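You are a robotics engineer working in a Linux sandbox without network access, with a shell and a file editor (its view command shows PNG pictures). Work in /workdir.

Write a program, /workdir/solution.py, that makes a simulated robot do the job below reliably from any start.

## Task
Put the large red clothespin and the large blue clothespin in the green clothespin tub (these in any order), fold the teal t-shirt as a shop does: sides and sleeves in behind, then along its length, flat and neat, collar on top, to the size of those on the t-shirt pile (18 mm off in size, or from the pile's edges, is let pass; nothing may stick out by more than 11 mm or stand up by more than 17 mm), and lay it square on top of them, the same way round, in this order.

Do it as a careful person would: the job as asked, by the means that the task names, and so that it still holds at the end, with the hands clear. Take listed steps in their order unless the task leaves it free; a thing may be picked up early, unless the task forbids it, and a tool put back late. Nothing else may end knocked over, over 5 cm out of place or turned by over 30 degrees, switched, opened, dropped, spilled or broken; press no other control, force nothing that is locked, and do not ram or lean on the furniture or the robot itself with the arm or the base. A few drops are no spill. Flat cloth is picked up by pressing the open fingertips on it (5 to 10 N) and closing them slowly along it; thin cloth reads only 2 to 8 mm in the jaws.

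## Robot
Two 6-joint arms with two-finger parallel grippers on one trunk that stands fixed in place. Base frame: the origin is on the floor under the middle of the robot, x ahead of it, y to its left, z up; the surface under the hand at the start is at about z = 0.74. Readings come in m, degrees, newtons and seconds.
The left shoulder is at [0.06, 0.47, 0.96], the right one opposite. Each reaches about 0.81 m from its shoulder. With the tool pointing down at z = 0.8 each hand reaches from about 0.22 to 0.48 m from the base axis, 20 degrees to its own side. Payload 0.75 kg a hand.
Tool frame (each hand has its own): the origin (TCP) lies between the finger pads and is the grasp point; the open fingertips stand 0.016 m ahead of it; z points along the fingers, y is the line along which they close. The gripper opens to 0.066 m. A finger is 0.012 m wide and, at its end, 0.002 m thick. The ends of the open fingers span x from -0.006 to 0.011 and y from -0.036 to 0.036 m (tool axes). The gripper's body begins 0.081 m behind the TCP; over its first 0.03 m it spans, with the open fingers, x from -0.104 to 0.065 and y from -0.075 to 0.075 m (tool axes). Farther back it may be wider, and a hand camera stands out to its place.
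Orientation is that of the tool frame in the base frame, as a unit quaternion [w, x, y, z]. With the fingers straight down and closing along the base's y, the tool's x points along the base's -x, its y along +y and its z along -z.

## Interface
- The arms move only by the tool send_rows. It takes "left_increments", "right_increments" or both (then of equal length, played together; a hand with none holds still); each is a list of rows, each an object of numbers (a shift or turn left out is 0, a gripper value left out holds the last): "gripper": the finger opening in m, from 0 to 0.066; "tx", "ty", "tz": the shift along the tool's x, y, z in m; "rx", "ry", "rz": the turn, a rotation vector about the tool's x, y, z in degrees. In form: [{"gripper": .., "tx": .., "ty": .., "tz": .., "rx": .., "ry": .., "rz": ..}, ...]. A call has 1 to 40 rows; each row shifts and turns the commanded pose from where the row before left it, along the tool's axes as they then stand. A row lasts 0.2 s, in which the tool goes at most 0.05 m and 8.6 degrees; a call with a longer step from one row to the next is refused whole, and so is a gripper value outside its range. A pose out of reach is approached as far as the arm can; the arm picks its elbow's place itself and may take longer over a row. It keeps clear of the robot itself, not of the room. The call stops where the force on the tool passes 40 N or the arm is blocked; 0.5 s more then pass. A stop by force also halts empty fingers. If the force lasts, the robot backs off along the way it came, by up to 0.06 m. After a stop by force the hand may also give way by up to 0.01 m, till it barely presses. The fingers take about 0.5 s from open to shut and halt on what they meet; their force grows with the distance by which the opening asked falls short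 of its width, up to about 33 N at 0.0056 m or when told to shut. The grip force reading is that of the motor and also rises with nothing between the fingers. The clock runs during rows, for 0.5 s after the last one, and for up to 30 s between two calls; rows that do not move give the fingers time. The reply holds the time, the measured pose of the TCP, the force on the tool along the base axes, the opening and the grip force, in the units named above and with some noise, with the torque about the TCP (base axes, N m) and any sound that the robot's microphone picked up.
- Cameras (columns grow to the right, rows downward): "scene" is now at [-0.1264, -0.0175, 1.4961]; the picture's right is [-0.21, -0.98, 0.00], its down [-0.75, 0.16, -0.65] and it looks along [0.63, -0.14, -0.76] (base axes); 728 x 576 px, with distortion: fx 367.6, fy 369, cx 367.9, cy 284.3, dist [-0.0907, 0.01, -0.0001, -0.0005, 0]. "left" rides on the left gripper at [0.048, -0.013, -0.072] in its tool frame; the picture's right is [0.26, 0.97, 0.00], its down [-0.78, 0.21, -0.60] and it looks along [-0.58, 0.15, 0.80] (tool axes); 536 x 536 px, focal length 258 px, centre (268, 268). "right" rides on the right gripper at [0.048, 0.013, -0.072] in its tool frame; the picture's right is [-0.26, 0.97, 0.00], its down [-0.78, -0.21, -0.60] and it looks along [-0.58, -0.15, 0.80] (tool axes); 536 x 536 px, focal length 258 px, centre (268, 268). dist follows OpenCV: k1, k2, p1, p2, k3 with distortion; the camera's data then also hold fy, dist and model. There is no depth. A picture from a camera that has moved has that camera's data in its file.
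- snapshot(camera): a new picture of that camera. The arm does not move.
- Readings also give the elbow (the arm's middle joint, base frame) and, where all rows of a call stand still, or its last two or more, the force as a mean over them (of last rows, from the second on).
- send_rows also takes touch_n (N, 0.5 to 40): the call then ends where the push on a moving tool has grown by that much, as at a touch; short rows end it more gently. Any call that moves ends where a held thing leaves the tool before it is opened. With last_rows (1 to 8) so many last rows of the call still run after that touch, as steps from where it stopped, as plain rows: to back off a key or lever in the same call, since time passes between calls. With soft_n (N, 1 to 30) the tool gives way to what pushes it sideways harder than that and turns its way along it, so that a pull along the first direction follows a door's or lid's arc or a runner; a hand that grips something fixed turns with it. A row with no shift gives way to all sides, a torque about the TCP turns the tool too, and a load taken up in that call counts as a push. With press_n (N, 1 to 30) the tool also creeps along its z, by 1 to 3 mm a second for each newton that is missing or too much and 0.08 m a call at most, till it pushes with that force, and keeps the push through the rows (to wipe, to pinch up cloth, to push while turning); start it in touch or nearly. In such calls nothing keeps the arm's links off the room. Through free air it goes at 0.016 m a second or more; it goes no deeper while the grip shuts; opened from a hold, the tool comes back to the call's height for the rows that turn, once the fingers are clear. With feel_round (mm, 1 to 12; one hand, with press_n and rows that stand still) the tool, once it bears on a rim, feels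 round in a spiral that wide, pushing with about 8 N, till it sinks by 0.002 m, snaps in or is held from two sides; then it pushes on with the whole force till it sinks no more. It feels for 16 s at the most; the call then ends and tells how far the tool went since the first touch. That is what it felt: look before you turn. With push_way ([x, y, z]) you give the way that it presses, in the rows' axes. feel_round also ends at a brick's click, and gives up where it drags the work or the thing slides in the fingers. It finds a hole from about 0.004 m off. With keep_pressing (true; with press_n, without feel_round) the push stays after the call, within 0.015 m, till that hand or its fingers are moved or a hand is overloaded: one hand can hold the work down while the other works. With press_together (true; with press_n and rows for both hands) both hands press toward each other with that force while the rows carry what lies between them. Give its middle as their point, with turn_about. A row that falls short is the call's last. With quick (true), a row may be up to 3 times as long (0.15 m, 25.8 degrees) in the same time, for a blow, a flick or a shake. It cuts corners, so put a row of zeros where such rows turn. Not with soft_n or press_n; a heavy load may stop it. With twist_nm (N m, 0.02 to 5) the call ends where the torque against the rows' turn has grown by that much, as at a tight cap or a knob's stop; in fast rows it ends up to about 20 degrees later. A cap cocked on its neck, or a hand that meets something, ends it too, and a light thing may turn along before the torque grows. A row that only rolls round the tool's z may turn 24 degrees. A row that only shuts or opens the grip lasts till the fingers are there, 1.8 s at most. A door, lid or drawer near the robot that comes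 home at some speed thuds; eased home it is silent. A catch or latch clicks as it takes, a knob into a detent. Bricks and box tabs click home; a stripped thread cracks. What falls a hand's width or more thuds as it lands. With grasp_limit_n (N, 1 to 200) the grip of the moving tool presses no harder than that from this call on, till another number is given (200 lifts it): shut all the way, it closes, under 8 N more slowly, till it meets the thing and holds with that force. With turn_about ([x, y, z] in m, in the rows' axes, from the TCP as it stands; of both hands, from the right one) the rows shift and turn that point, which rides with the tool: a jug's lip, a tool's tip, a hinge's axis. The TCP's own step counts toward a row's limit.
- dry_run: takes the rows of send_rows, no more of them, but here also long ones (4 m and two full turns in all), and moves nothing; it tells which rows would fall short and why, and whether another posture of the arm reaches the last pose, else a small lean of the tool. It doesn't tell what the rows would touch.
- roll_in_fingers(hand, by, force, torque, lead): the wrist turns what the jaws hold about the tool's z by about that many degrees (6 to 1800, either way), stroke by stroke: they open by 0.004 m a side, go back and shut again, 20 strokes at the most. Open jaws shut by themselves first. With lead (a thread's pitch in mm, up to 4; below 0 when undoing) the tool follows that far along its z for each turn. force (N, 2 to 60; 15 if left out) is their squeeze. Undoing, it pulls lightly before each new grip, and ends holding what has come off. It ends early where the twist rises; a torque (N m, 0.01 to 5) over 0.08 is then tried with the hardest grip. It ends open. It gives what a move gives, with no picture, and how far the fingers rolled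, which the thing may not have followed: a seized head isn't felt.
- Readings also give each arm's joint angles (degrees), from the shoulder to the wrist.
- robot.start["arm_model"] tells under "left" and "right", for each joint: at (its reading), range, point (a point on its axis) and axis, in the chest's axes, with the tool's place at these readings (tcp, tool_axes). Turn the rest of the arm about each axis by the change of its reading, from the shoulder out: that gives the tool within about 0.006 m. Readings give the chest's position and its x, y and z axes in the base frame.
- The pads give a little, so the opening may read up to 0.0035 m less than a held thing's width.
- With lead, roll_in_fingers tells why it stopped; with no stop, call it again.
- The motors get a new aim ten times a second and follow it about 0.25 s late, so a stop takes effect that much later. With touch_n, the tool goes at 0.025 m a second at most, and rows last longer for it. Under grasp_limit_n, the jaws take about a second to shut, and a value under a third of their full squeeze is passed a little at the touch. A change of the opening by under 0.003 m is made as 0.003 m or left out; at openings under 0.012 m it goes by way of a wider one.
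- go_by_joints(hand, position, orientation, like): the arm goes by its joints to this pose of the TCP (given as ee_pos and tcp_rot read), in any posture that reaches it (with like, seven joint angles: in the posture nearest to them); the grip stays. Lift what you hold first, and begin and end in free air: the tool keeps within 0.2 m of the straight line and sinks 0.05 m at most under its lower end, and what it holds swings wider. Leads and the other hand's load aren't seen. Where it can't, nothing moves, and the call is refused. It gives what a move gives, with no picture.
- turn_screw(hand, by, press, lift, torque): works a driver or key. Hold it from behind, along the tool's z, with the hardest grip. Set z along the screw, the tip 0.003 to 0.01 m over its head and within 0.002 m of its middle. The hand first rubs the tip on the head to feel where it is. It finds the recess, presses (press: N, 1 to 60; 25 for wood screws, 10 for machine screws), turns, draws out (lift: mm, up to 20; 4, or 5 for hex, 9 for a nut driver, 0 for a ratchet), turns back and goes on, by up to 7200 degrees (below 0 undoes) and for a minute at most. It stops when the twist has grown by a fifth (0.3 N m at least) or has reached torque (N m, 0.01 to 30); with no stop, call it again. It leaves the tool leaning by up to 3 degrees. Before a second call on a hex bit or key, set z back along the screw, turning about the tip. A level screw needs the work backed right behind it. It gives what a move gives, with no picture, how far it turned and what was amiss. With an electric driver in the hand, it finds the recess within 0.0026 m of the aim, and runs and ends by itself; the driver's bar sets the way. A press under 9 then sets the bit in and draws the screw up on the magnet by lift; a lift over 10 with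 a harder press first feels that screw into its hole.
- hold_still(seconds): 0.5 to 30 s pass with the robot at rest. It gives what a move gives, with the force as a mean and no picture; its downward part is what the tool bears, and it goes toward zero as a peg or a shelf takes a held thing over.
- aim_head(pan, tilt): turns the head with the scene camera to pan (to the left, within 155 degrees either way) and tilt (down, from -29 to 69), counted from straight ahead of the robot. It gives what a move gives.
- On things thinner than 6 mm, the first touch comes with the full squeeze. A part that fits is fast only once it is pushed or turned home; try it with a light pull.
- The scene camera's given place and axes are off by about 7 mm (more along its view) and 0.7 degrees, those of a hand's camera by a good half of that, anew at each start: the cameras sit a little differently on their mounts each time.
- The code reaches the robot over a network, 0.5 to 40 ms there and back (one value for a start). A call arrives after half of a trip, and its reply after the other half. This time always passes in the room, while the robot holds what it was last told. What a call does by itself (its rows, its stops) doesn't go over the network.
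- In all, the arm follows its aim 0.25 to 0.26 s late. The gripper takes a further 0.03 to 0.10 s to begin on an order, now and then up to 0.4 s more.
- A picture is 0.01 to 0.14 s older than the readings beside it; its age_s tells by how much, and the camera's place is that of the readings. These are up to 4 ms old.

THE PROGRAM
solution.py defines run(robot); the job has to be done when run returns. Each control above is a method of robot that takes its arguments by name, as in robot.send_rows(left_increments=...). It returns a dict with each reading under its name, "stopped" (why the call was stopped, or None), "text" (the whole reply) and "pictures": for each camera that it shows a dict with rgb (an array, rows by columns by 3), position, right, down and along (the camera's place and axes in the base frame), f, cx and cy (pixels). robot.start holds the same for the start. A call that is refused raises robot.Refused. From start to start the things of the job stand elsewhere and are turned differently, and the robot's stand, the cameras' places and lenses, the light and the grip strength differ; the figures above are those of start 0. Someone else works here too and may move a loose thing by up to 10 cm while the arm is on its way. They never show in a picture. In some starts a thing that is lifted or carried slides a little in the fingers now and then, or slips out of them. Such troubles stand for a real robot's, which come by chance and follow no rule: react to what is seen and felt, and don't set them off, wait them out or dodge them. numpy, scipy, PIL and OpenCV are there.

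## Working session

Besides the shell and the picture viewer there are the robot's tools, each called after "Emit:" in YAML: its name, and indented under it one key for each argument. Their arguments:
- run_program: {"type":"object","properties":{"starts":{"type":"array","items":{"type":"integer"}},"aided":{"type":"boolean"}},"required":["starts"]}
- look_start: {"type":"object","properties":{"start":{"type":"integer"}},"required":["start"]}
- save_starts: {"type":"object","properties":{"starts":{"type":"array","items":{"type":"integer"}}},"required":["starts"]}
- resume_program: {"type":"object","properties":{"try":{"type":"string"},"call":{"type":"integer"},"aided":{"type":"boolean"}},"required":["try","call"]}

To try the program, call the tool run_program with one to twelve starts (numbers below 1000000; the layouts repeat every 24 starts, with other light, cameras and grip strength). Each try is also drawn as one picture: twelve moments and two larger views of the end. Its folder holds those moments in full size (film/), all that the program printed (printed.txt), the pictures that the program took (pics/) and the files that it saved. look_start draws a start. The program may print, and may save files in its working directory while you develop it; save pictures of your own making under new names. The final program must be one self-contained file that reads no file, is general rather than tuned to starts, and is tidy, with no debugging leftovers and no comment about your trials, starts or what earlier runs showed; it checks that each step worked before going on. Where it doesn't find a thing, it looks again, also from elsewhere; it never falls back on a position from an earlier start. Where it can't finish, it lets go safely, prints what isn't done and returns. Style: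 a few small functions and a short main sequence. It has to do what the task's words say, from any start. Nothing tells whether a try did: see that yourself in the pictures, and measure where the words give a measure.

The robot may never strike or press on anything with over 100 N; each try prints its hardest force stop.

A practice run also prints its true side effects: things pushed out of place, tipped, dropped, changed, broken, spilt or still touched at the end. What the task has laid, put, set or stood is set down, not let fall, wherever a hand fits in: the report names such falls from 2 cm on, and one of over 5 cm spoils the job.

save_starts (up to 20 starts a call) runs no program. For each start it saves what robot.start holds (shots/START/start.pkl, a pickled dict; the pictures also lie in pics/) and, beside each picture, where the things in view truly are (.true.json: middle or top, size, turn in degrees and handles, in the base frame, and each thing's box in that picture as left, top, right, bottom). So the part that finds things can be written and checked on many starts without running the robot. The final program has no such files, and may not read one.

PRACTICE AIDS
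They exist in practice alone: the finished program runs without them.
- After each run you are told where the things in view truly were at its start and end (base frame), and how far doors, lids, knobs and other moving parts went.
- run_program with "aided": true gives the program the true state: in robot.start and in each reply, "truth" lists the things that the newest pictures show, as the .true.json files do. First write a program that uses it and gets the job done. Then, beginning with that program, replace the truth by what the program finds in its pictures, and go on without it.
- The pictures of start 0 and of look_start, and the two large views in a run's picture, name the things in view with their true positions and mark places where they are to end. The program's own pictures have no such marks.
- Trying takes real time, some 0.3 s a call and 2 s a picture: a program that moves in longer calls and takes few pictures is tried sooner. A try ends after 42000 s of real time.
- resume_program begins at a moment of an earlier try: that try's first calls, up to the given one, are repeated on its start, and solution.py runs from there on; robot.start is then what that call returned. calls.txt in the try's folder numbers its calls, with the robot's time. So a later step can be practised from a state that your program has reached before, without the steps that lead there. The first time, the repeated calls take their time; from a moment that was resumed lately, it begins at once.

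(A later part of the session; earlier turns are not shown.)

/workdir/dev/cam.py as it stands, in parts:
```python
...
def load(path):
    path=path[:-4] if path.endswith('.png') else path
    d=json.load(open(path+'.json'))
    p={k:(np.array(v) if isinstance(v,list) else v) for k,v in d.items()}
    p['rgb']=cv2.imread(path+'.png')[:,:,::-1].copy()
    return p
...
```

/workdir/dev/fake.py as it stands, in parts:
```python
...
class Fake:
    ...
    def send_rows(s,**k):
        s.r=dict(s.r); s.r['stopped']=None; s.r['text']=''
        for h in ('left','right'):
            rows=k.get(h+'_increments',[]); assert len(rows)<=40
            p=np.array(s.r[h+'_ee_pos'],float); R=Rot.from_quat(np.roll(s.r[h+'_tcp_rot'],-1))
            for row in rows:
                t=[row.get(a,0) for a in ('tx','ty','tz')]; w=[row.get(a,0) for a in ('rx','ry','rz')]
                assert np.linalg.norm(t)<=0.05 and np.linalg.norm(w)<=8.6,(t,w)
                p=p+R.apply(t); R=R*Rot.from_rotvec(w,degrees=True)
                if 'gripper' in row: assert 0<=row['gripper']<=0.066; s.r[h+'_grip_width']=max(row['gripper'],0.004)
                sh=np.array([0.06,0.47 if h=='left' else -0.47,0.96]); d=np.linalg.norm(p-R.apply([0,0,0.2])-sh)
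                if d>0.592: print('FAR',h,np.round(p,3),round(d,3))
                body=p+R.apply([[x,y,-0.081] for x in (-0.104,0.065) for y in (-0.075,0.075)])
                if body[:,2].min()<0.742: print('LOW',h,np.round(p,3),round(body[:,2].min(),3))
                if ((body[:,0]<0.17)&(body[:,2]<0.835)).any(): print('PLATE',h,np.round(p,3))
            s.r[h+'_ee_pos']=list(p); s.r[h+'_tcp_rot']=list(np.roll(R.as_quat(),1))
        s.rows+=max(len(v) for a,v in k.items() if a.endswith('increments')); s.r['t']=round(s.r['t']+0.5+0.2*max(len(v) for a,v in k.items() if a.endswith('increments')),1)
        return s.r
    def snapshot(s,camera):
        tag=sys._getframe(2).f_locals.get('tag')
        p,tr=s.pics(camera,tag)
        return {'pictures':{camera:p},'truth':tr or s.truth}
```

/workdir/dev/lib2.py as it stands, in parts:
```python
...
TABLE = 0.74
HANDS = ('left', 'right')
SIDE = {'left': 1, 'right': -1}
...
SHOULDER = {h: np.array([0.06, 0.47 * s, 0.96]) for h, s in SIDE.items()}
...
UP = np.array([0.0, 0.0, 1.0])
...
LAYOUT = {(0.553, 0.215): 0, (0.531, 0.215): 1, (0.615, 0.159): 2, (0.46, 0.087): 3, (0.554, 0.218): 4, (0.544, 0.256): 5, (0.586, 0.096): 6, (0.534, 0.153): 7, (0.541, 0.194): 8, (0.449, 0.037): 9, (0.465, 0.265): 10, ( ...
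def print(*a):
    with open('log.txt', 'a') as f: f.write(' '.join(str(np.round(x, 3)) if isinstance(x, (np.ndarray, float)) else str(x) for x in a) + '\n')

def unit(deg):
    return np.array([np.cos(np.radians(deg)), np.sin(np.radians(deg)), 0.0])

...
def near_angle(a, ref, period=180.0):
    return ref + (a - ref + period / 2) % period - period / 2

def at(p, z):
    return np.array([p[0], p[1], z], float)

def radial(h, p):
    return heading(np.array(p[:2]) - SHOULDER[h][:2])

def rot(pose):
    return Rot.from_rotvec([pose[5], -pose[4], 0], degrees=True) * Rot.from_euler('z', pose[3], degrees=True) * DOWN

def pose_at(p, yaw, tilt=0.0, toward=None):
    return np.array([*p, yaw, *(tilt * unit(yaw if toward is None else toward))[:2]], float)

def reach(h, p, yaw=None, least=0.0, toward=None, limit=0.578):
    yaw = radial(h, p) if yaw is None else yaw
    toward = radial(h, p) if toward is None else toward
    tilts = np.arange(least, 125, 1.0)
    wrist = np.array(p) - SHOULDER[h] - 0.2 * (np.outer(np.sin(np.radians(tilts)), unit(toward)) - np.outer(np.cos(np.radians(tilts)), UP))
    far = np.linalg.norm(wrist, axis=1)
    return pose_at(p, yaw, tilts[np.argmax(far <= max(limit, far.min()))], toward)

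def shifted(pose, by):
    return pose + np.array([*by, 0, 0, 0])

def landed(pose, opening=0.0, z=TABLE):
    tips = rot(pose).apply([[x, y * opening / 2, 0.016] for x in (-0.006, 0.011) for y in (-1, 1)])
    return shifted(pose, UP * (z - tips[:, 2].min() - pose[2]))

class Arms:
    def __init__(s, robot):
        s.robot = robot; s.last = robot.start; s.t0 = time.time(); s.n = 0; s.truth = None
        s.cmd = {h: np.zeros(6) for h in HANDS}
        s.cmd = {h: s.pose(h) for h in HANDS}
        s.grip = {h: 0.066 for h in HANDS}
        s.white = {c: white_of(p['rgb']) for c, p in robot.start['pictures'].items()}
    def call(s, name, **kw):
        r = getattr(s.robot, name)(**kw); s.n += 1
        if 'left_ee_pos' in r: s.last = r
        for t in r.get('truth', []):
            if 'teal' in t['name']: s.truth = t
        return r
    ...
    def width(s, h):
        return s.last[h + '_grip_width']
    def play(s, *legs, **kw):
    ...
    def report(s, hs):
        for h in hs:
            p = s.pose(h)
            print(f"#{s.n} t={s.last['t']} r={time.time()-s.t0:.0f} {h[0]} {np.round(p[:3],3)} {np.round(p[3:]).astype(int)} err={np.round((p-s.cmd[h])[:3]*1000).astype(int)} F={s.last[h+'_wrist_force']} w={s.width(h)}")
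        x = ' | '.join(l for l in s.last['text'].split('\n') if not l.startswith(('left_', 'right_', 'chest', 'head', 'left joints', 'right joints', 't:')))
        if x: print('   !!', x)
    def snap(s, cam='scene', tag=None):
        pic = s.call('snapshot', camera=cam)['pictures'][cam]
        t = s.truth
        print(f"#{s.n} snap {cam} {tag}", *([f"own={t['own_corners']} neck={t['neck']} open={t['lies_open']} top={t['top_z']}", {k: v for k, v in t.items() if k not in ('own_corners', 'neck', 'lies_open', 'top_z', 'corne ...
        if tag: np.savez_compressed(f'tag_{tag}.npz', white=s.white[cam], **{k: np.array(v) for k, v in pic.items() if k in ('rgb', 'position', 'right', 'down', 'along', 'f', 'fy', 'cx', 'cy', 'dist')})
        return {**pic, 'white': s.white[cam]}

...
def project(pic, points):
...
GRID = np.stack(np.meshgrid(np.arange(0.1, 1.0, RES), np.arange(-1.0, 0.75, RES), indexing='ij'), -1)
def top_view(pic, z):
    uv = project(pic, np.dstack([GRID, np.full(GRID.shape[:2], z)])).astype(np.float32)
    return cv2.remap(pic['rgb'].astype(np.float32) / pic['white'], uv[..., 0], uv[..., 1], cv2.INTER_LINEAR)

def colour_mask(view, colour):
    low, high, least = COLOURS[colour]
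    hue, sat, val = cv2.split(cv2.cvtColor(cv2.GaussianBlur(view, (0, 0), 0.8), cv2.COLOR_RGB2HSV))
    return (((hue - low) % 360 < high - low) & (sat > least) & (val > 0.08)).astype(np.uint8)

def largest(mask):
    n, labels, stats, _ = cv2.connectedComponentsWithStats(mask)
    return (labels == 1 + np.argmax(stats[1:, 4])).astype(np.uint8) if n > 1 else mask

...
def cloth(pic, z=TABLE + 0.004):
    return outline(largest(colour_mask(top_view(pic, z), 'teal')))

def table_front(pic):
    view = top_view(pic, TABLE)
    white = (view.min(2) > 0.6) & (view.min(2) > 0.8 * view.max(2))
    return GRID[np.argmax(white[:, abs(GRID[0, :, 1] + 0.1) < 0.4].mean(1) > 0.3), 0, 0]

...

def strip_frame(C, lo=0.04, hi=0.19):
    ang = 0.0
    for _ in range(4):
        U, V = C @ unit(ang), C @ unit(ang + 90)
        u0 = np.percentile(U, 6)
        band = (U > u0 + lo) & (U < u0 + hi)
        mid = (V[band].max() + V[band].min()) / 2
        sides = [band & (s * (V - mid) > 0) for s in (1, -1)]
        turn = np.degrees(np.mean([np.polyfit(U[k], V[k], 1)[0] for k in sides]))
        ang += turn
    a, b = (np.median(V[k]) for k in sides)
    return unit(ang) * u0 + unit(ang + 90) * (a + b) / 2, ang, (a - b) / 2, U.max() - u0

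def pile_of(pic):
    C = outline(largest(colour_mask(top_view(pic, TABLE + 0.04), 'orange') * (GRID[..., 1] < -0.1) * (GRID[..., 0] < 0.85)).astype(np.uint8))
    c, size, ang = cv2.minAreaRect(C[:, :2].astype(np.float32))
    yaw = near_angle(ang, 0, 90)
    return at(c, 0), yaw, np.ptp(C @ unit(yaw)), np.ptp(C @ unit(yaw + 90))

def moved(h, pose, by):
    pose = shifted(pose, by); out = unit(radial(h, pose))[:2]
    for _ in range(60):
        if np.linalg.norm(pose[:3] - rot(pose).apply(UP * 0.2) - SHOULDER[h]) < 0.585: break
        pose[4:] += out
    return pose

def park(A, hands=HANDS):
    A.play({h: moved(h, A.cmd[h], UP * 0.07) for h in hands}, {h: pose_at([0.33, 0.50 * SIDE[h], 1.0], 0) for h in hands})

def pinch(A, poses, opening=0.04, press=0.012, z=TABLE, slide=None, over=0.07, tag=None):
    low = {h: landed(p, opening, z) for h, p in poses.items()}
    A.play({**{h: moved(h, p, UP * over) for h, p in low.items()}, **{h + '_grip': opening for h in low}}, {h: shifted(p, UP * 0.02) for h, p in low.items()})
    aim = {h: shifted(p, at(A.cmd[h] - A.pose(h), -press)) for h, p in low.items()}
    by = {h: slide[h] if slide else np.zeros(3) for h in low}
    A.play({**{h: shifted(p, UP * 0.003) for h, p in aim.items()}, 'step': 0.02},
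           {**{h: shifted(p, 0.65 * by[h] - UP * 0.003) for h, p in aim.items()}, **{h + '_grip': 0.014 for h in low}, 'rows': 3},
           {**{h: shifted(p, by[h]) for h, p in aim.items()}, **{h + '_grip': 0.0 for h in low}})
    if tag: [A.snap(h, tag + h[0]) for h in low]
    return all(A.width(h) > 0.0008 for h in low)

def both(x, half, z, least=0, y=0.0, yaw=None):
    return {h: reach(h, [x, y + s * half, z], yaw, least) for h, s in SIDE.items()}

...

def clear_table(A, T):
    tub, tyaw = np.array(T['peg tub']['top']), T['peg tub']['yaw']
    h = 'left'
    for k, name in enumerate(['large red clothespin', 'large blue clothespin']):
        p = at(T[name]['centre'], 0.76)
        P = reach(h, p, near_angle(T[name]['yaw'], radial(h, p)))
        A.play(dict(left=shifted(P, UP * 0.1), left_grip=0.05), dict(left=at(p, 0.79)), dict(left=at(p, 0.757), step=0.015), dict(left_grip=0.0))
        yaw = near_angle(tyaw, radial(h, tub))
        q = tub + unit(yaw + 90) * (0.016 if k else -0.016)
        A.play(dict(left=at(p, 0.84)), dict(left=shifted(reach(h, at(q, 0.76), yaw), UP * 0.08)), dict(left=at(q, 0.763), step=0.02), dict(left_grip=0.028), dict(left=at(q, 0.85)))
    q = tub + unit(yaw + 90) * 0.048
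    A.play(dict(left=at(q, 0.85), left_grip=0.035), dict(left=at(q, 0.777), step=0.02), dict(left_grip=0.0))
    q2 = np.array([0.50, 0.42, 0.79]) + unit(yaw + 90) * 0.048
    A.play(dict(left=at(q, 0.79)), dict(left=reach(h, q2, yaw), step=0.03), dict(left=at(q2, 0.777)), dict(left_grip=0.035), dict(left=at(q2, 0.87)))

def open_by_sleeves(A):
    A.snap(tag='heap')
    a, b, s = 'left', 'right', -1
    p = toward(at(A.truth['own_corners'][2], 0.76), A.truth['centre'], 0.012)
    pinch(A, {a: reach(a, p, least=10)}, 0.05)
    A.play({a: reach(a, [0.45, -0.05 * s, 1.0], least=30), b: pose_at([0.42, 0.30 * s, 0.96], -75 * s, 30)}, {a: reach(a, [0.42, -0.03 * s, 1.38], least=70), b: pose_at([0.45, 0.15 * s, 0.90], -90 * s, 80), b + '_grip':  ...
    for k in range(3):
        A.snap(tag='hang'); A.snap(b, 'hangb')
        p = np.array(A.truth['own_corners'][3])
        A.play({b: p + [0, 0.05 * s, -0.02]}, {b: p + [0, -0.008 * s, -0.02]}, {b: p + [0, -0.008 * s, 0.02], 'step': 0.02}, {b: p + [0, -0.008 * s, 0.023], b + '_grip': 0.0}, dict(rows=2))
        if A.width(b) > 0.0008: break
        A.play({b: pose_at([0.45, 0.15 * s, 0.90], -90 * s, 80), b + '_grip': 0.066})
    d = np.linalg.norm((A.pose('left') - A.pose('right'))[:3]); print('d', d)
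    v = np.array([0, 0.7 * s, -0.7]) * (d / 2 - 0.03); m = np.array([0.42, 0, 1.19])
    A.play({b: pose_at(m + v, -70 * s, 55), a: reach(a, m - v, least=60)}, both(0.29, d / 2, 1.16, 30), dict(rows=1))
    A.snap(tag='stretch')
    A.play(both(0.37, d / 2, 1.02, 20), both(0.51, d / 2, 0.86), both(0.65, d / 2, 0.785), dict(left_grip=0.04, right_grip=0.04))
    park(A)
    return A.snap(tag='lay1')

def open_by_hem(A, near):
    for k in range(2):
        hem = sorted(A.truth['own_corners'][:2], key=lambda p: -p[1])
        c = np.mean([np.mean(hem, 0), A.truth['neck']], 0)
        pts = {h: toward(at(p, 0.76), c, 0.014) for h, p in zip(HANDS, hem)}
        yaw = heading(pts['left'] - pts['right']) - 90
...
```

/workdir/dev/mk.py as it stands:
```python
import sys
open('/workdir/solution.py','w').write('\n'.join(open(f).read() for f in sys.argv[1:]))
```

```bash
cd /workdir; python3 - <<'E'
s=open('dev/lib2.py').read()
a=s.index('def reach(h'); b=s.index('def shifted')
s=s[:a]+'''def strain(h, pose):
    w = pose[:3] - rot(pose).apply(UP * 0.2) - SHOULDER[h]
    far = np.linalg.norm(w)
    upper_arm = np.arcsin(w[2] / far) + np.arccos(min((far ** 2 + 0.0035) / (0.6116 * far), 1))
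    return max(far - 0.588, (np.radians(11) - upper_arm) * 0.05)

def moved(h, pose, by=(0, 0, 0), toward=None):
    pose = shifted(pose, by)
    way = np.array([0, 0, 0, 0, *unit(radial(h, pose) if toward is None else toward)[:2]])
    while strain(h, pose) > max(0, strain(h, pose + way)):
        pose = pose + way
    return pose

def reach(h, p, yaw=None, least=0.0, toward=None):
    toward = radial(h, p) if toward is None else toward
    return moved(h, pose_at(p, radial(h, p) if yaw is None else yaw, least, toward), toward=toward)

'''+s[b:]
a=s.index('def moved(h, pose, by):'); b=s.index('def park')
s=s[:a]+s[b:]
s=s.replace("def strip_frame(C, lo=0.04, hi=0.19):\n    ang = 0.0\n","def strip_frame(C, ang=0.0, lo=0.04, hi=0.19):\n")
s=s.replace("'head', 'left joints'","'head', 'stops so far', 'left joints'")
s=s.replace("        return {**pic, 'white': s.white[cam]}","        return {**pic, 'white': s.white[cam], 'position': np.array(pic['position']) + (s.fix if cam == 'scene' else 0)}")
s=s.replace("s.n = 0; s.truth = None","s.n = 0; s.truth = None; s.fix = np.zeros(3)")
a=s.index('def pinch(A'); b=s.index('def both')
s=s[:a]+'''def pinch(A, poses, opening=0.04, press=0.010, z=TABLE, over=0.07, tag=None):
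    low = {h: landed(p, opening, z) for h, p in poses.items()}
    A.play({**{h: moved(h, p, UP * over) for h, p in low.items()}, **{h + '_grip': opening for h in low}}, {h: moved(h, p, UP * 0.02) for h, p in low.items()})
    aim = {h: shifted(p, at(A.cmd[h] - A.pose(h), -press)) for h, p in low.items()}
    if tag: [A.snap(h, tag + 'pre' + h[0]) for h in low]
    A.play({**{h: shifted(p, UP * 0.003) for h, p in aim.items()}, 'step': 0.02},
           {**{h: shifted(p, -UP * 0.003) for h, p in aim.items()}, **{h + '_grip': 0.014 for h in low}, 'rows': 3},
           {**aim, **{h + '_grip': 0.0 for h in low}})
    if tag: [A.snap(h, tag + h[0]) for h in low]
    return all(A.width(h) > 0.0008 for h in low)

'''+s[b:]
a=s.index('def clear_table')
s=s[:a]+'''def clear_table(A, T):
    tub, tyaw = np.array(T['peg tub']['top']), T['peg tub']['yaw']
    h = 'left'
    up = lambda d: moved(h, A.cmd[h], UP * d)
    for k, name in enumerate(['large red clothespin', 'large blue clothespin']):
        p = at(T[name]['centre'], 0.757)
        P = reach(h, p, near_angle(T[name]['yaw'], radial(h, p)))
        A.play(dict(left=moved(h, P, UP * 0.1), left_grip=0.05), dict(left=moved(h, P, UP * 0.03)), dict(left=P, step=0.015), dict(left_grip=0.0))
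        yaw = near_angle(tyaw, radial(h, tub))
        Q = reach(h, at(tub + unit(yaw + 90) * (0.016 if k else -0.016), 0.763), yaw)
        A.play(dict(left=up(0.08)), dict(left=moved(h, Q, UP * 0.08)), dict(left=Q, step=0.02), dict(left_grip=0.028), dict(left=moved(h, Q, UP * 0.08)))
    Q = reach(h, at(tub + unit(yaw + 90) * 0.048, 0.777), yaw)
    A.play(dict(left=moved(h, Q, UP * 0.07), left_grip=0.035), dict(left=Q, step=0.02), dict(left_grip=0.0))
    Q2 = moved(h, Q, at([0.52, 0.43] - tub[:2], 0))
    A.play(dict(left=up(0.013)), dict(left=moved(h, Q2, UP * 0.013), step=0.03), dict(left=Q2), dict(left_grip=0.035), dict(left=moved(h, Q2, UP * 0.08)))

def let_go(A, opening=0.03):
    A.play({**{h + '_grip': opening for h in HANDS}, **{h: shifted(A.cmd[h], UP * 0.003) for h in HANDS}, 'rows': 2})
    park(A)

def open_by_sleeves(A, bite=0.04):
    A.snap(tag='heap')
    a, b, s = 'left', 'right', -1
    p = toward(at(A.truth['own_corners'][2], 0.76), A.truth['centre'], 0.010)
    pinch(A, {a: reach(a, p, least=10)}, bite)
    A.play({a: reach(a, [0.45, -0.05 * s, 1.0], least=30), b: pose_at([0.42, 0.30 * s, 0.96], -75 * s, 30)}, {a: reach(a, [0.42, -0.03 * s, 1.38], least=70), b: pose_at([0.45, 0.15 * s, 0.90], -90 * s, 80), b + '_grip': 0.066}, dict(rows=3))
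    for k in range(3):
        A.snap(tag='hang'); A.snap(b, 'hangb')
        p = np.array(A.truth['own_corners'][3])
        A.play({b: p + [0, 0.05 * s, -0.02]}, {b: p + [0, -0.008 * s, -0.02]}, {b: p + [0, -0.008 * s, 0.02], 'step': 0.02}, {b: p + [0, -0.008 * s, 0.023], b + '_grip': 0.0}, dict(rows=2))
        if A.width(b) > 0.0008: break
        A.play({b: pose_at([0.45, 0.15 * s, 0.90], -90 * s, 80), b + '_grip': 0.066})
    d = np.linalg.norm((A.pose('left') - A.pose('right'))[:3]); print('d', d)
    v = np.array([0, 0.7 * s, -0.7]) * (d / 2 - 0.03); m = np.array([0.48, 0, 1.19])
    A.play({b: pose_at(m + v, -70 * s, 55), a: reach(a, m - v, least=60)}, both(0.68, d / 2, 1.17), dict(rows=1))
    A.snap(tag='stretch')
    A.play(both(0.58, d / 2, 1.03, 20), both(0.44, d / 2, 0.87), both(0.29, d / 2, 0.785))
    let_go(A, 0.04)
    return A.snap(tag='lay1')

def open_by_hem(A, bite=0.04, y=0.01, end=0.68):
    for k in range(2):
        hem = sorted(A.truth['own_corners'][:2], key=lambda p: -p[1])
        c = np.mean([np.mean(hem, 0), A.truth['neck']], 0)
        pts = {h: toward(at(p, 0.76), c, 0.012) for h, p in zip(HANDS, hem)}
        if pinch(A, {h: reach(h, p) for h, p in pts.items()}, bite, tag='hem'): break
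        let_go(A); A.snap()
    half = np.linalg.norm(pts['left'] - pts['right']) / 2
    print('half', half)
    A.play(both(0.47, half, 1.0, 20, y), both(0.32, half, 1.27, 35, y), both(0.20, half, 1.27, 35, y), dict(rows=2))
    A.snap(tag='hemhang')
    A.play(both(0.28, half, 1.16, 25, y), both(end - 0.17, half, 0.91, 20, y), both(end - 0.04, half, 0.79, 20, y), both(end, half, 0.765, 20, y))
    let_go(A)
    return A.snap(tag='flat')
'''
open('dev/lib2.py','w').write(s)
E
cat > dev/e.py <<'E'
STARTS = [0, 1, 4, 5, 10, 12, 13, 14, 15, 16, 17, 23]
W, L = 0.215, 0.244

def ends(C, o, ang, v):
    U, V = (C - o) @ unit(ang), (C - o) @ unit(ang + 90)
    k = abs(V - v) < 0.006
    return U[k].min(), U[k].max()

def pair(A, mid, span, ang, z, yaws, least=0):
    return {h: reach(h, at(mid + unit(ang) * s * span / 2, z), yaws[h], least) for h, s in SIDE.items()}

def first_side(A, pic, bite, y0):
    C = cloth(pic); o, ang, half, length = strip_frame(C, 180); print('frame', o, ang, half, length)
    u, v = unit(ang), unit(ang + 90)
    lo, hi = ends(C, o, ang, -W / 2); print('ends', lo, hi)
    pts = {'left': o - v * W / 2 + u * (lo + 0.014), 'right': o - v * W / 2 + u * (hi - 0.014)}
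    P = {h: reach(h, at(p, 0.76)) for h, p in pts.items()}
    print('pinch ok', pinch(A, P, bite, tag='s1'))
    span = np.linalg.norm(pts['left'] - pts['right']); a0 = ang - 180
    yaws = lambda a: {h: P[h][3] + (a - a0) * 0.5 for h in HANDS}
    m = (pts['left'] + pts['right']) / 2
    A.play(pair(A, m, span, a0 + 10, 0.90, yaws(a0 + 10)), pair(A, [0.48, 0.06, 0], span, 50, 1.13, yaws(50), 20), pair(A, [0.66, y0, 0], span, 90, 1.15, yaws(90), 20), dict(rows=2))
    A.snap(tag='s1hang')
    A.play(*[{**pair(A, [x, y0, 0], span, 90, z, yaws(90)), 'step': 0.035} for x, z in ((0.60, 1.05), (0.45, 0.90), (0.34, 0.80), (0.305, 0.765))])
    let_go(A)
    return A.snap(tag='s1')

def second_side(A, pic, bite, along):
    C = cloth(pic); near = C[(C[:, 0] < 0.36) & (abs(C[:, 1] - C[:, 1].mean()) < 0.15)]
    k, x0 = np.polyfit(near[:, 1], near[:, 0], 1); ang = -90 + np.degrees(-k); o = np.array([x0, 0, 0])
    u, v = unit(ang), unit(ang + 90); print('edge', x0, ang)
    lo, hi = ends(C, o, ang, W); print('ends', lo, hi)
    pts = {'left': o + v * W + u * (lo + 0.014), 'right': o + v * W + u * (hi - 0.014)}
    P = {h: reach(h, at(p, 0.76), ang + 90 - (90 * SIDE[h] if along else 0), toward=ang + 90 - (90 * SIDE[h] if along else 0)) for h, p in pts.items()}
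    print('pinch ok', pinch(A, P, bite, tag='s2'))
    go = lambda d, z: {**{h: moved(h, landed(P[h]), v * d + UP * z) for h in HANDS}, 'step': 0.03}
    A.play(go(-0.04, 0.07), go(-0.15, 0.165), dict(rows=1))
    A.snap(tag='s2hang')
    A.play(go(-0.11, 0.12), go(-0.03, 0.045), go(0.0, 0.012))
    let_go(A)
    return A.snap(tag='s2')

def length_fold(A, pic, bite, along):
    C = cloth(pic, TABLE + 0.008); o, ang, half, length = strip_frame(C, -90, 0.10, 0.34); print('strip', o, ang, half, length)
    u, v = unit(ang), unit(ang + 90); m = o + u * (length - L)
    P = {}
    for h, s in SIDE.items():
        yaw = ang + 90 - (0 if along else 90 * s)
        P[h] = reach(h, at(m + v * s * (half - 0.012), 0.76), yaw, 0 if along else 15, yaw)
        if not along and h == 'left': P[h] = reach(h, P[h][:3], yaw)
    print('pinch ok', pinch(A, P, bite, tag='m'))
    span = 2 * (half - 0.012); a0 = ang + 90
    yaws = lambda a: {h: P[h][3] + (a - a0) - (0 if along or h == 'left' else 0.0) for h in HANDS}
    A.play({**pair(A, m, span, a0, 0.90, yaws(a0)), 'step': 0.03}, {**pair(A, m, span, a0 + 20, 1.03, yaws(a0 + 20), 10), 'step': 0.03}, {**pair(A, [0.60, 0, 0], span, 90, 1.03, yaws(90), 20), 'step': 0.03}, dict(rows=2))
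    A.snap(tag='mhang')
    A.play(*[{**pair(A, [x, 0, 0], span, 90, z, yaws(90), 15), 'step': 0.025} for x, z in ((0.55, 0.96), (0.45, 0.86), (0.37, 0.795), (0.34, 0.772))])
    let_go(A)
    return A.snap(tag='pack')

def push_pile(A, c, yaw, goal, gyaw, tilt):
    turn = np.radians(gyaw - yaw); mean = (yaw + gyaw) / 2
    step = (goal - c) / np.sinc(turn / 2 / np.pi)
    du, dv = step @ unit(mean), step @ unit(mean + 90); s = np.sign(dv)
    e = np.clip((0.008 * turn - s * W / 2 * du) / dv, -0.06, 0.06); print('push', du, dv, turn, e)
    poses = []
    for t, back in [(0, 0.035)] + [(t, 0.004) for t in np.linspace(0, 1, 8)]:
        a = yaw + t * (gyaw - yaw); m = (yaw + a) / 2
        p = c + (unit(m) * du + unit(m + 90) * dv) * t * np.sinc(t * turn / 2 / np.pi) + unit(a) * e - unit(a + 90) * s * (W / 2 + back + 0.012)
        poses.append(landed(pose_at(p, a + 90, tilt, a + 90 * s), 0, TABLE + 0.010))
    A.play(dict(right=moved('right', poses[0], UP * 0.12), right_grip=0.066), dict(right=poses[0], step=0.03))
    A.play(*[dict(right=p, step=0.02) for p in poses[1:]])
    A.play(dict(right=shifted(poses[-1], -unit(gyaw + 90) * s * 0.025)), dict(right=moved('right', poses[-1], UP * 0.12 - unit(gyaw + 90) * s * 0.025)))

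def run(robot):
    A = Arms(robot)
    T = {t['name']: t for t in robot.start['truth']}
    k = STARTS.index(LAYOUT[tuple(T['peg tub']['top'][:2])])
    a2, am, bite = k % 2, k // 2 % 2, (0.03, 0.04, 0.04)[k // 4]
    print('variant', a2, am, bite)
    A.call('aim_head', pan=0, tilt=46)
    park(A)
    pic = A.snap(tag='start'); view = top_view(pic, 0.752) 
    seen = [GRID[largest(colour_mask(view, c) * (GRID[..., 1] < 0.42) * (GRID[..., 1] > -0.1)) > 0].mean(0) for c in ('red', 'blue')]
    A.fix = at(np.mean([T[f'large {c} clothespin']['centre'][:2] for c in ('red', 'blue')], 0) - np.mean(seen, 0), 0); print('fix', A.fix, 'front', table_front(pic))
    clear_table(A, T); park(A, ['left'])
    open_by_sleeves(A)
    pic = open_by_hem(A)
    A.play(dict(right=pose_at([0.27, -0.05, 0.93], 0))); A.snap('right', 'neck'); park(A, ['right'])
    pic = first_side(A, pic, bite, 0.05)
    pic = second_side(A, pic, bite, a2)
    pic = length_fold(A, pic, bite + 0.01, am)
    def look(tag):
        A.play(dict(right=pose_at([0.27, 0.0, 1.05], 20))); c, yaw, a, b = pile_of(A.snap(tag=tag)); print('pile', c, yaw, a, b)
        return c, yaw
    c, yaw = look('p0')
    push_pile(A, c, yaw, np.array([0.40, -0.26, 0]), 5, 15)
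    c2, yaw2 = look('p1')
    push_pile(A, c2, yaw2, c, yaw, 20)
    look('p2')
E
python3 dev/mk.py dev/lib2.py dev/e.py; cd /tmp/f; rm -f log.txt; cat > /tmp/t.py <<'E'
import sys; sys.path[:0]=['/workdir','/workdir/dev']
from fake import *
import solution, cv2
S=solution
def synth(poly):
    p=load('/workdir/runs/012_start0/pics/003_scene') if False else dict(load(sorted(__import__('glob').glob('/workdir/runs/012_start0/pics/*scene.png'))[1]))
    im=p['rgb'].copy(); im[150:380,200:500]=np.where((im[150:380,200:500,0:1].astype(int)<im[150:380,200:500,2:3]-15)&(im[150:380,200:500,1:2].astype(int)>im[150:380,200:500,2:3]-25),im[190,300],im[150:380,200:500])
    uv=S.project(p,np.c_[poly,np.full(len(poly),0.745)]); cv2.fillPoly(im,[uv.astype(np.int32)],(70,150,150)); p['rgb']=im; return p
half=[(0,0.172),(0.25,0.172),(0.25,0.2),(0.36,0.24),(0.40,0.165),(0.465,0.055),(0.43,0)]
sh=np.array(half+[(u,-v) for u,v in half[::-1]])
def pics(cam,tag):
    tr=None
    if tag=='hang': tr=[dict(name='teal t',own_corners=[[0.343,0.081,0.894],[0.433,0.05,1.08],[0.42,-0.013,1.372],[0.435,0.0,0.894]],neck=[0,0,0],lies_open=0,top_z=0)]
    if tag=='lay1': tr=[dict(name='teal t',own_corners=[[0.56,0.19,0.74],[0.62,-0.13,0.74],[0.42,-0.013,1.372],[0.435,0.0,0.894]],neck=[0.3,0,0],lies_open=0,top_z=0)]
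    if tag=='s1': poly=np.c_[0.305+0.1075+np.maximum(sh[:,1],-0.1075),0.28-sh[:,0]]
    elif tag=='s2': poly=np.c_[0.305+0.1075+np.clip(sh[:,1],-0.1075,0.1075),0.28-sh[:,0]]
    elif tag=='flat': poly=np.c_[0.69-sh[:,0],sh[:,1]+0.01]
    else: poly=np.array([[0.9,0],[0.91,0],[0.9,0.01]])
    p=synth(poly)
    if tag and tag[0]=='p' or tag=='start': p=load('/workdir/runs/012_start0/pics/005_scene' if tag!='start' else '/workdir/runs/012_start0/pics/003_scene') if False else load(sorted(__import__('glob').glob('/workdir/runs/012_start0/pics/*scene.png'))[1 if tag=='start' else 2])
    return p,tr
for n in (0,1,4,5):
    R=Fake(n,pics); solution.run(R); print(n,R.r['t'])
E
python3 - <<'E'
s=open('/workdir/dev/fake.py').read()
s=s.replace("tag=sys._getframe(2).f_locals.get('tag')","tag=sys._getframe(2).f_locals.get('tag')")
s=s.replace("if d>0.592: print('FAR',h,np.round(p,3),round(d,3))","""if d>0.596: print('FAR',h,np.round(p,3),round(d,3))
                w=p-R.apply([0,0,0.2])-sh; yw=np.degrees(np.arctan2(w[1],w[0])); el=np.degrees(np.arcsin(w[2]/d)-np.arccos(min((d*d-0.0035)/(0.6*d),1)))
                F=Rot.from_euler('ZY',[yw,-(90+el)],degrees=True)*Rot.from_matrix(np.diag([-1.,1,-1])); q=(F.inv()*R).as_euler('ZYZ',degrees=True)
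                if abs(q[0])>110 or q[1]<12 or q[1]>122 or abs(q[2])>165: print('WRIST',h,np.round(p,3),np.round(q),'t',s.r['t'])""")
open('/workdir/dev/fake.py','w').write(s)
E
python3 /tmp/t.py | head -70
```

```text
LOW right [ 0.499 -0.251  0.783] 0.733
LOW right [ 0.512 -0.276  0.754] 0.704
LOW right [ 0.524 -0.301  0.725] 0.675
LOW right [ 0.524 -0.272  0.725] 0.675
LOW right [ 0.524 -0.243  0.725] 0.675
LOW right [ 0.524 -0.243  0.738] 0.688
LOW right [ 0.524 -0.243  0.752] 0.702
LOW right [ 0.524 -0.243  0.765] 0.715
LOW right [ 0.524 -0.243  0.768] 0.718
LOW right [ 0.524 -0.243  0.768] 0.718
LOW right [ 0.524 -0.243  0.768] 0.718/workdir/solution.py:323: RuntimeWarning: invalid value encountered in scalar divide
  e = np.clip((0.008 * turn - s * W / 2 * du) / dv, -0.06, 0.06); print('push', du, dv, turn, e)
Traceback (most recent call last):
  File "/tmp/t.py", line 23, in <module>
    R=Fake(n,pics); solution.run(R); print(n,R.r['t'])
                    ~~~~~~~~~~~~^^^
  File "/workdir/solution.py", line 357, in run
    push_pile(A, c2, yaw2, c, yaw, 20)
    ~~~~~~~~~^^^^^^^^^^^^^^^^^^^^^^^^^
  File "/workdir/solution.py", line 329, in push_pile
    A.play(dict(right=moved('right', poses[0], UP * 0.12), right_grip=0.066), dict(right=poses[0], step=0.03))
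                      ~~~~~^^^^^^^^^^^^^^^^^^^^^^^^^^^^^^
  File "/workdir/solution.py", line 48, in moved
    while strain(h, pose) > max(0, strain(h, pose + way)):
                                   ~~~~~~^^^^^^^^^^^^^^^
  File "/workdir/solution.py", line 40, in strain
    w = pose[:3] - rot(pose).apply(UP * 0.2) - SHOULDER[h]
                   ~~~^^^^^^
  File "/workdir/solution.py", line 34, in rot
    return Rot.from_rotvec([pose[5], -pose[4], 0], degrees=True) * Rot.from_euler('z', pose[3], degrees=True) * DOWN
           ~~~~~~~~~~~~~~~~~~~~~~~~~~~~~~~~~~~~~~~~~~~~~~~~~~~~~~^~~~~~~~~~~~~~~~~~~~~~~~~~~~~~~~~~~~~~~~~~~~
  File "scipy/spatial/transform/_rotation.pyx", line 2692, in scipy.spatial.transform._rotation.Rotation.__mul__
  File "scipy/spatial/transform/_rotation.pyx", line 870, in scipy.spatial.transform._rotation.Rotation.__init__
ValueError: Found zero norm quaternions in `quat`.
```

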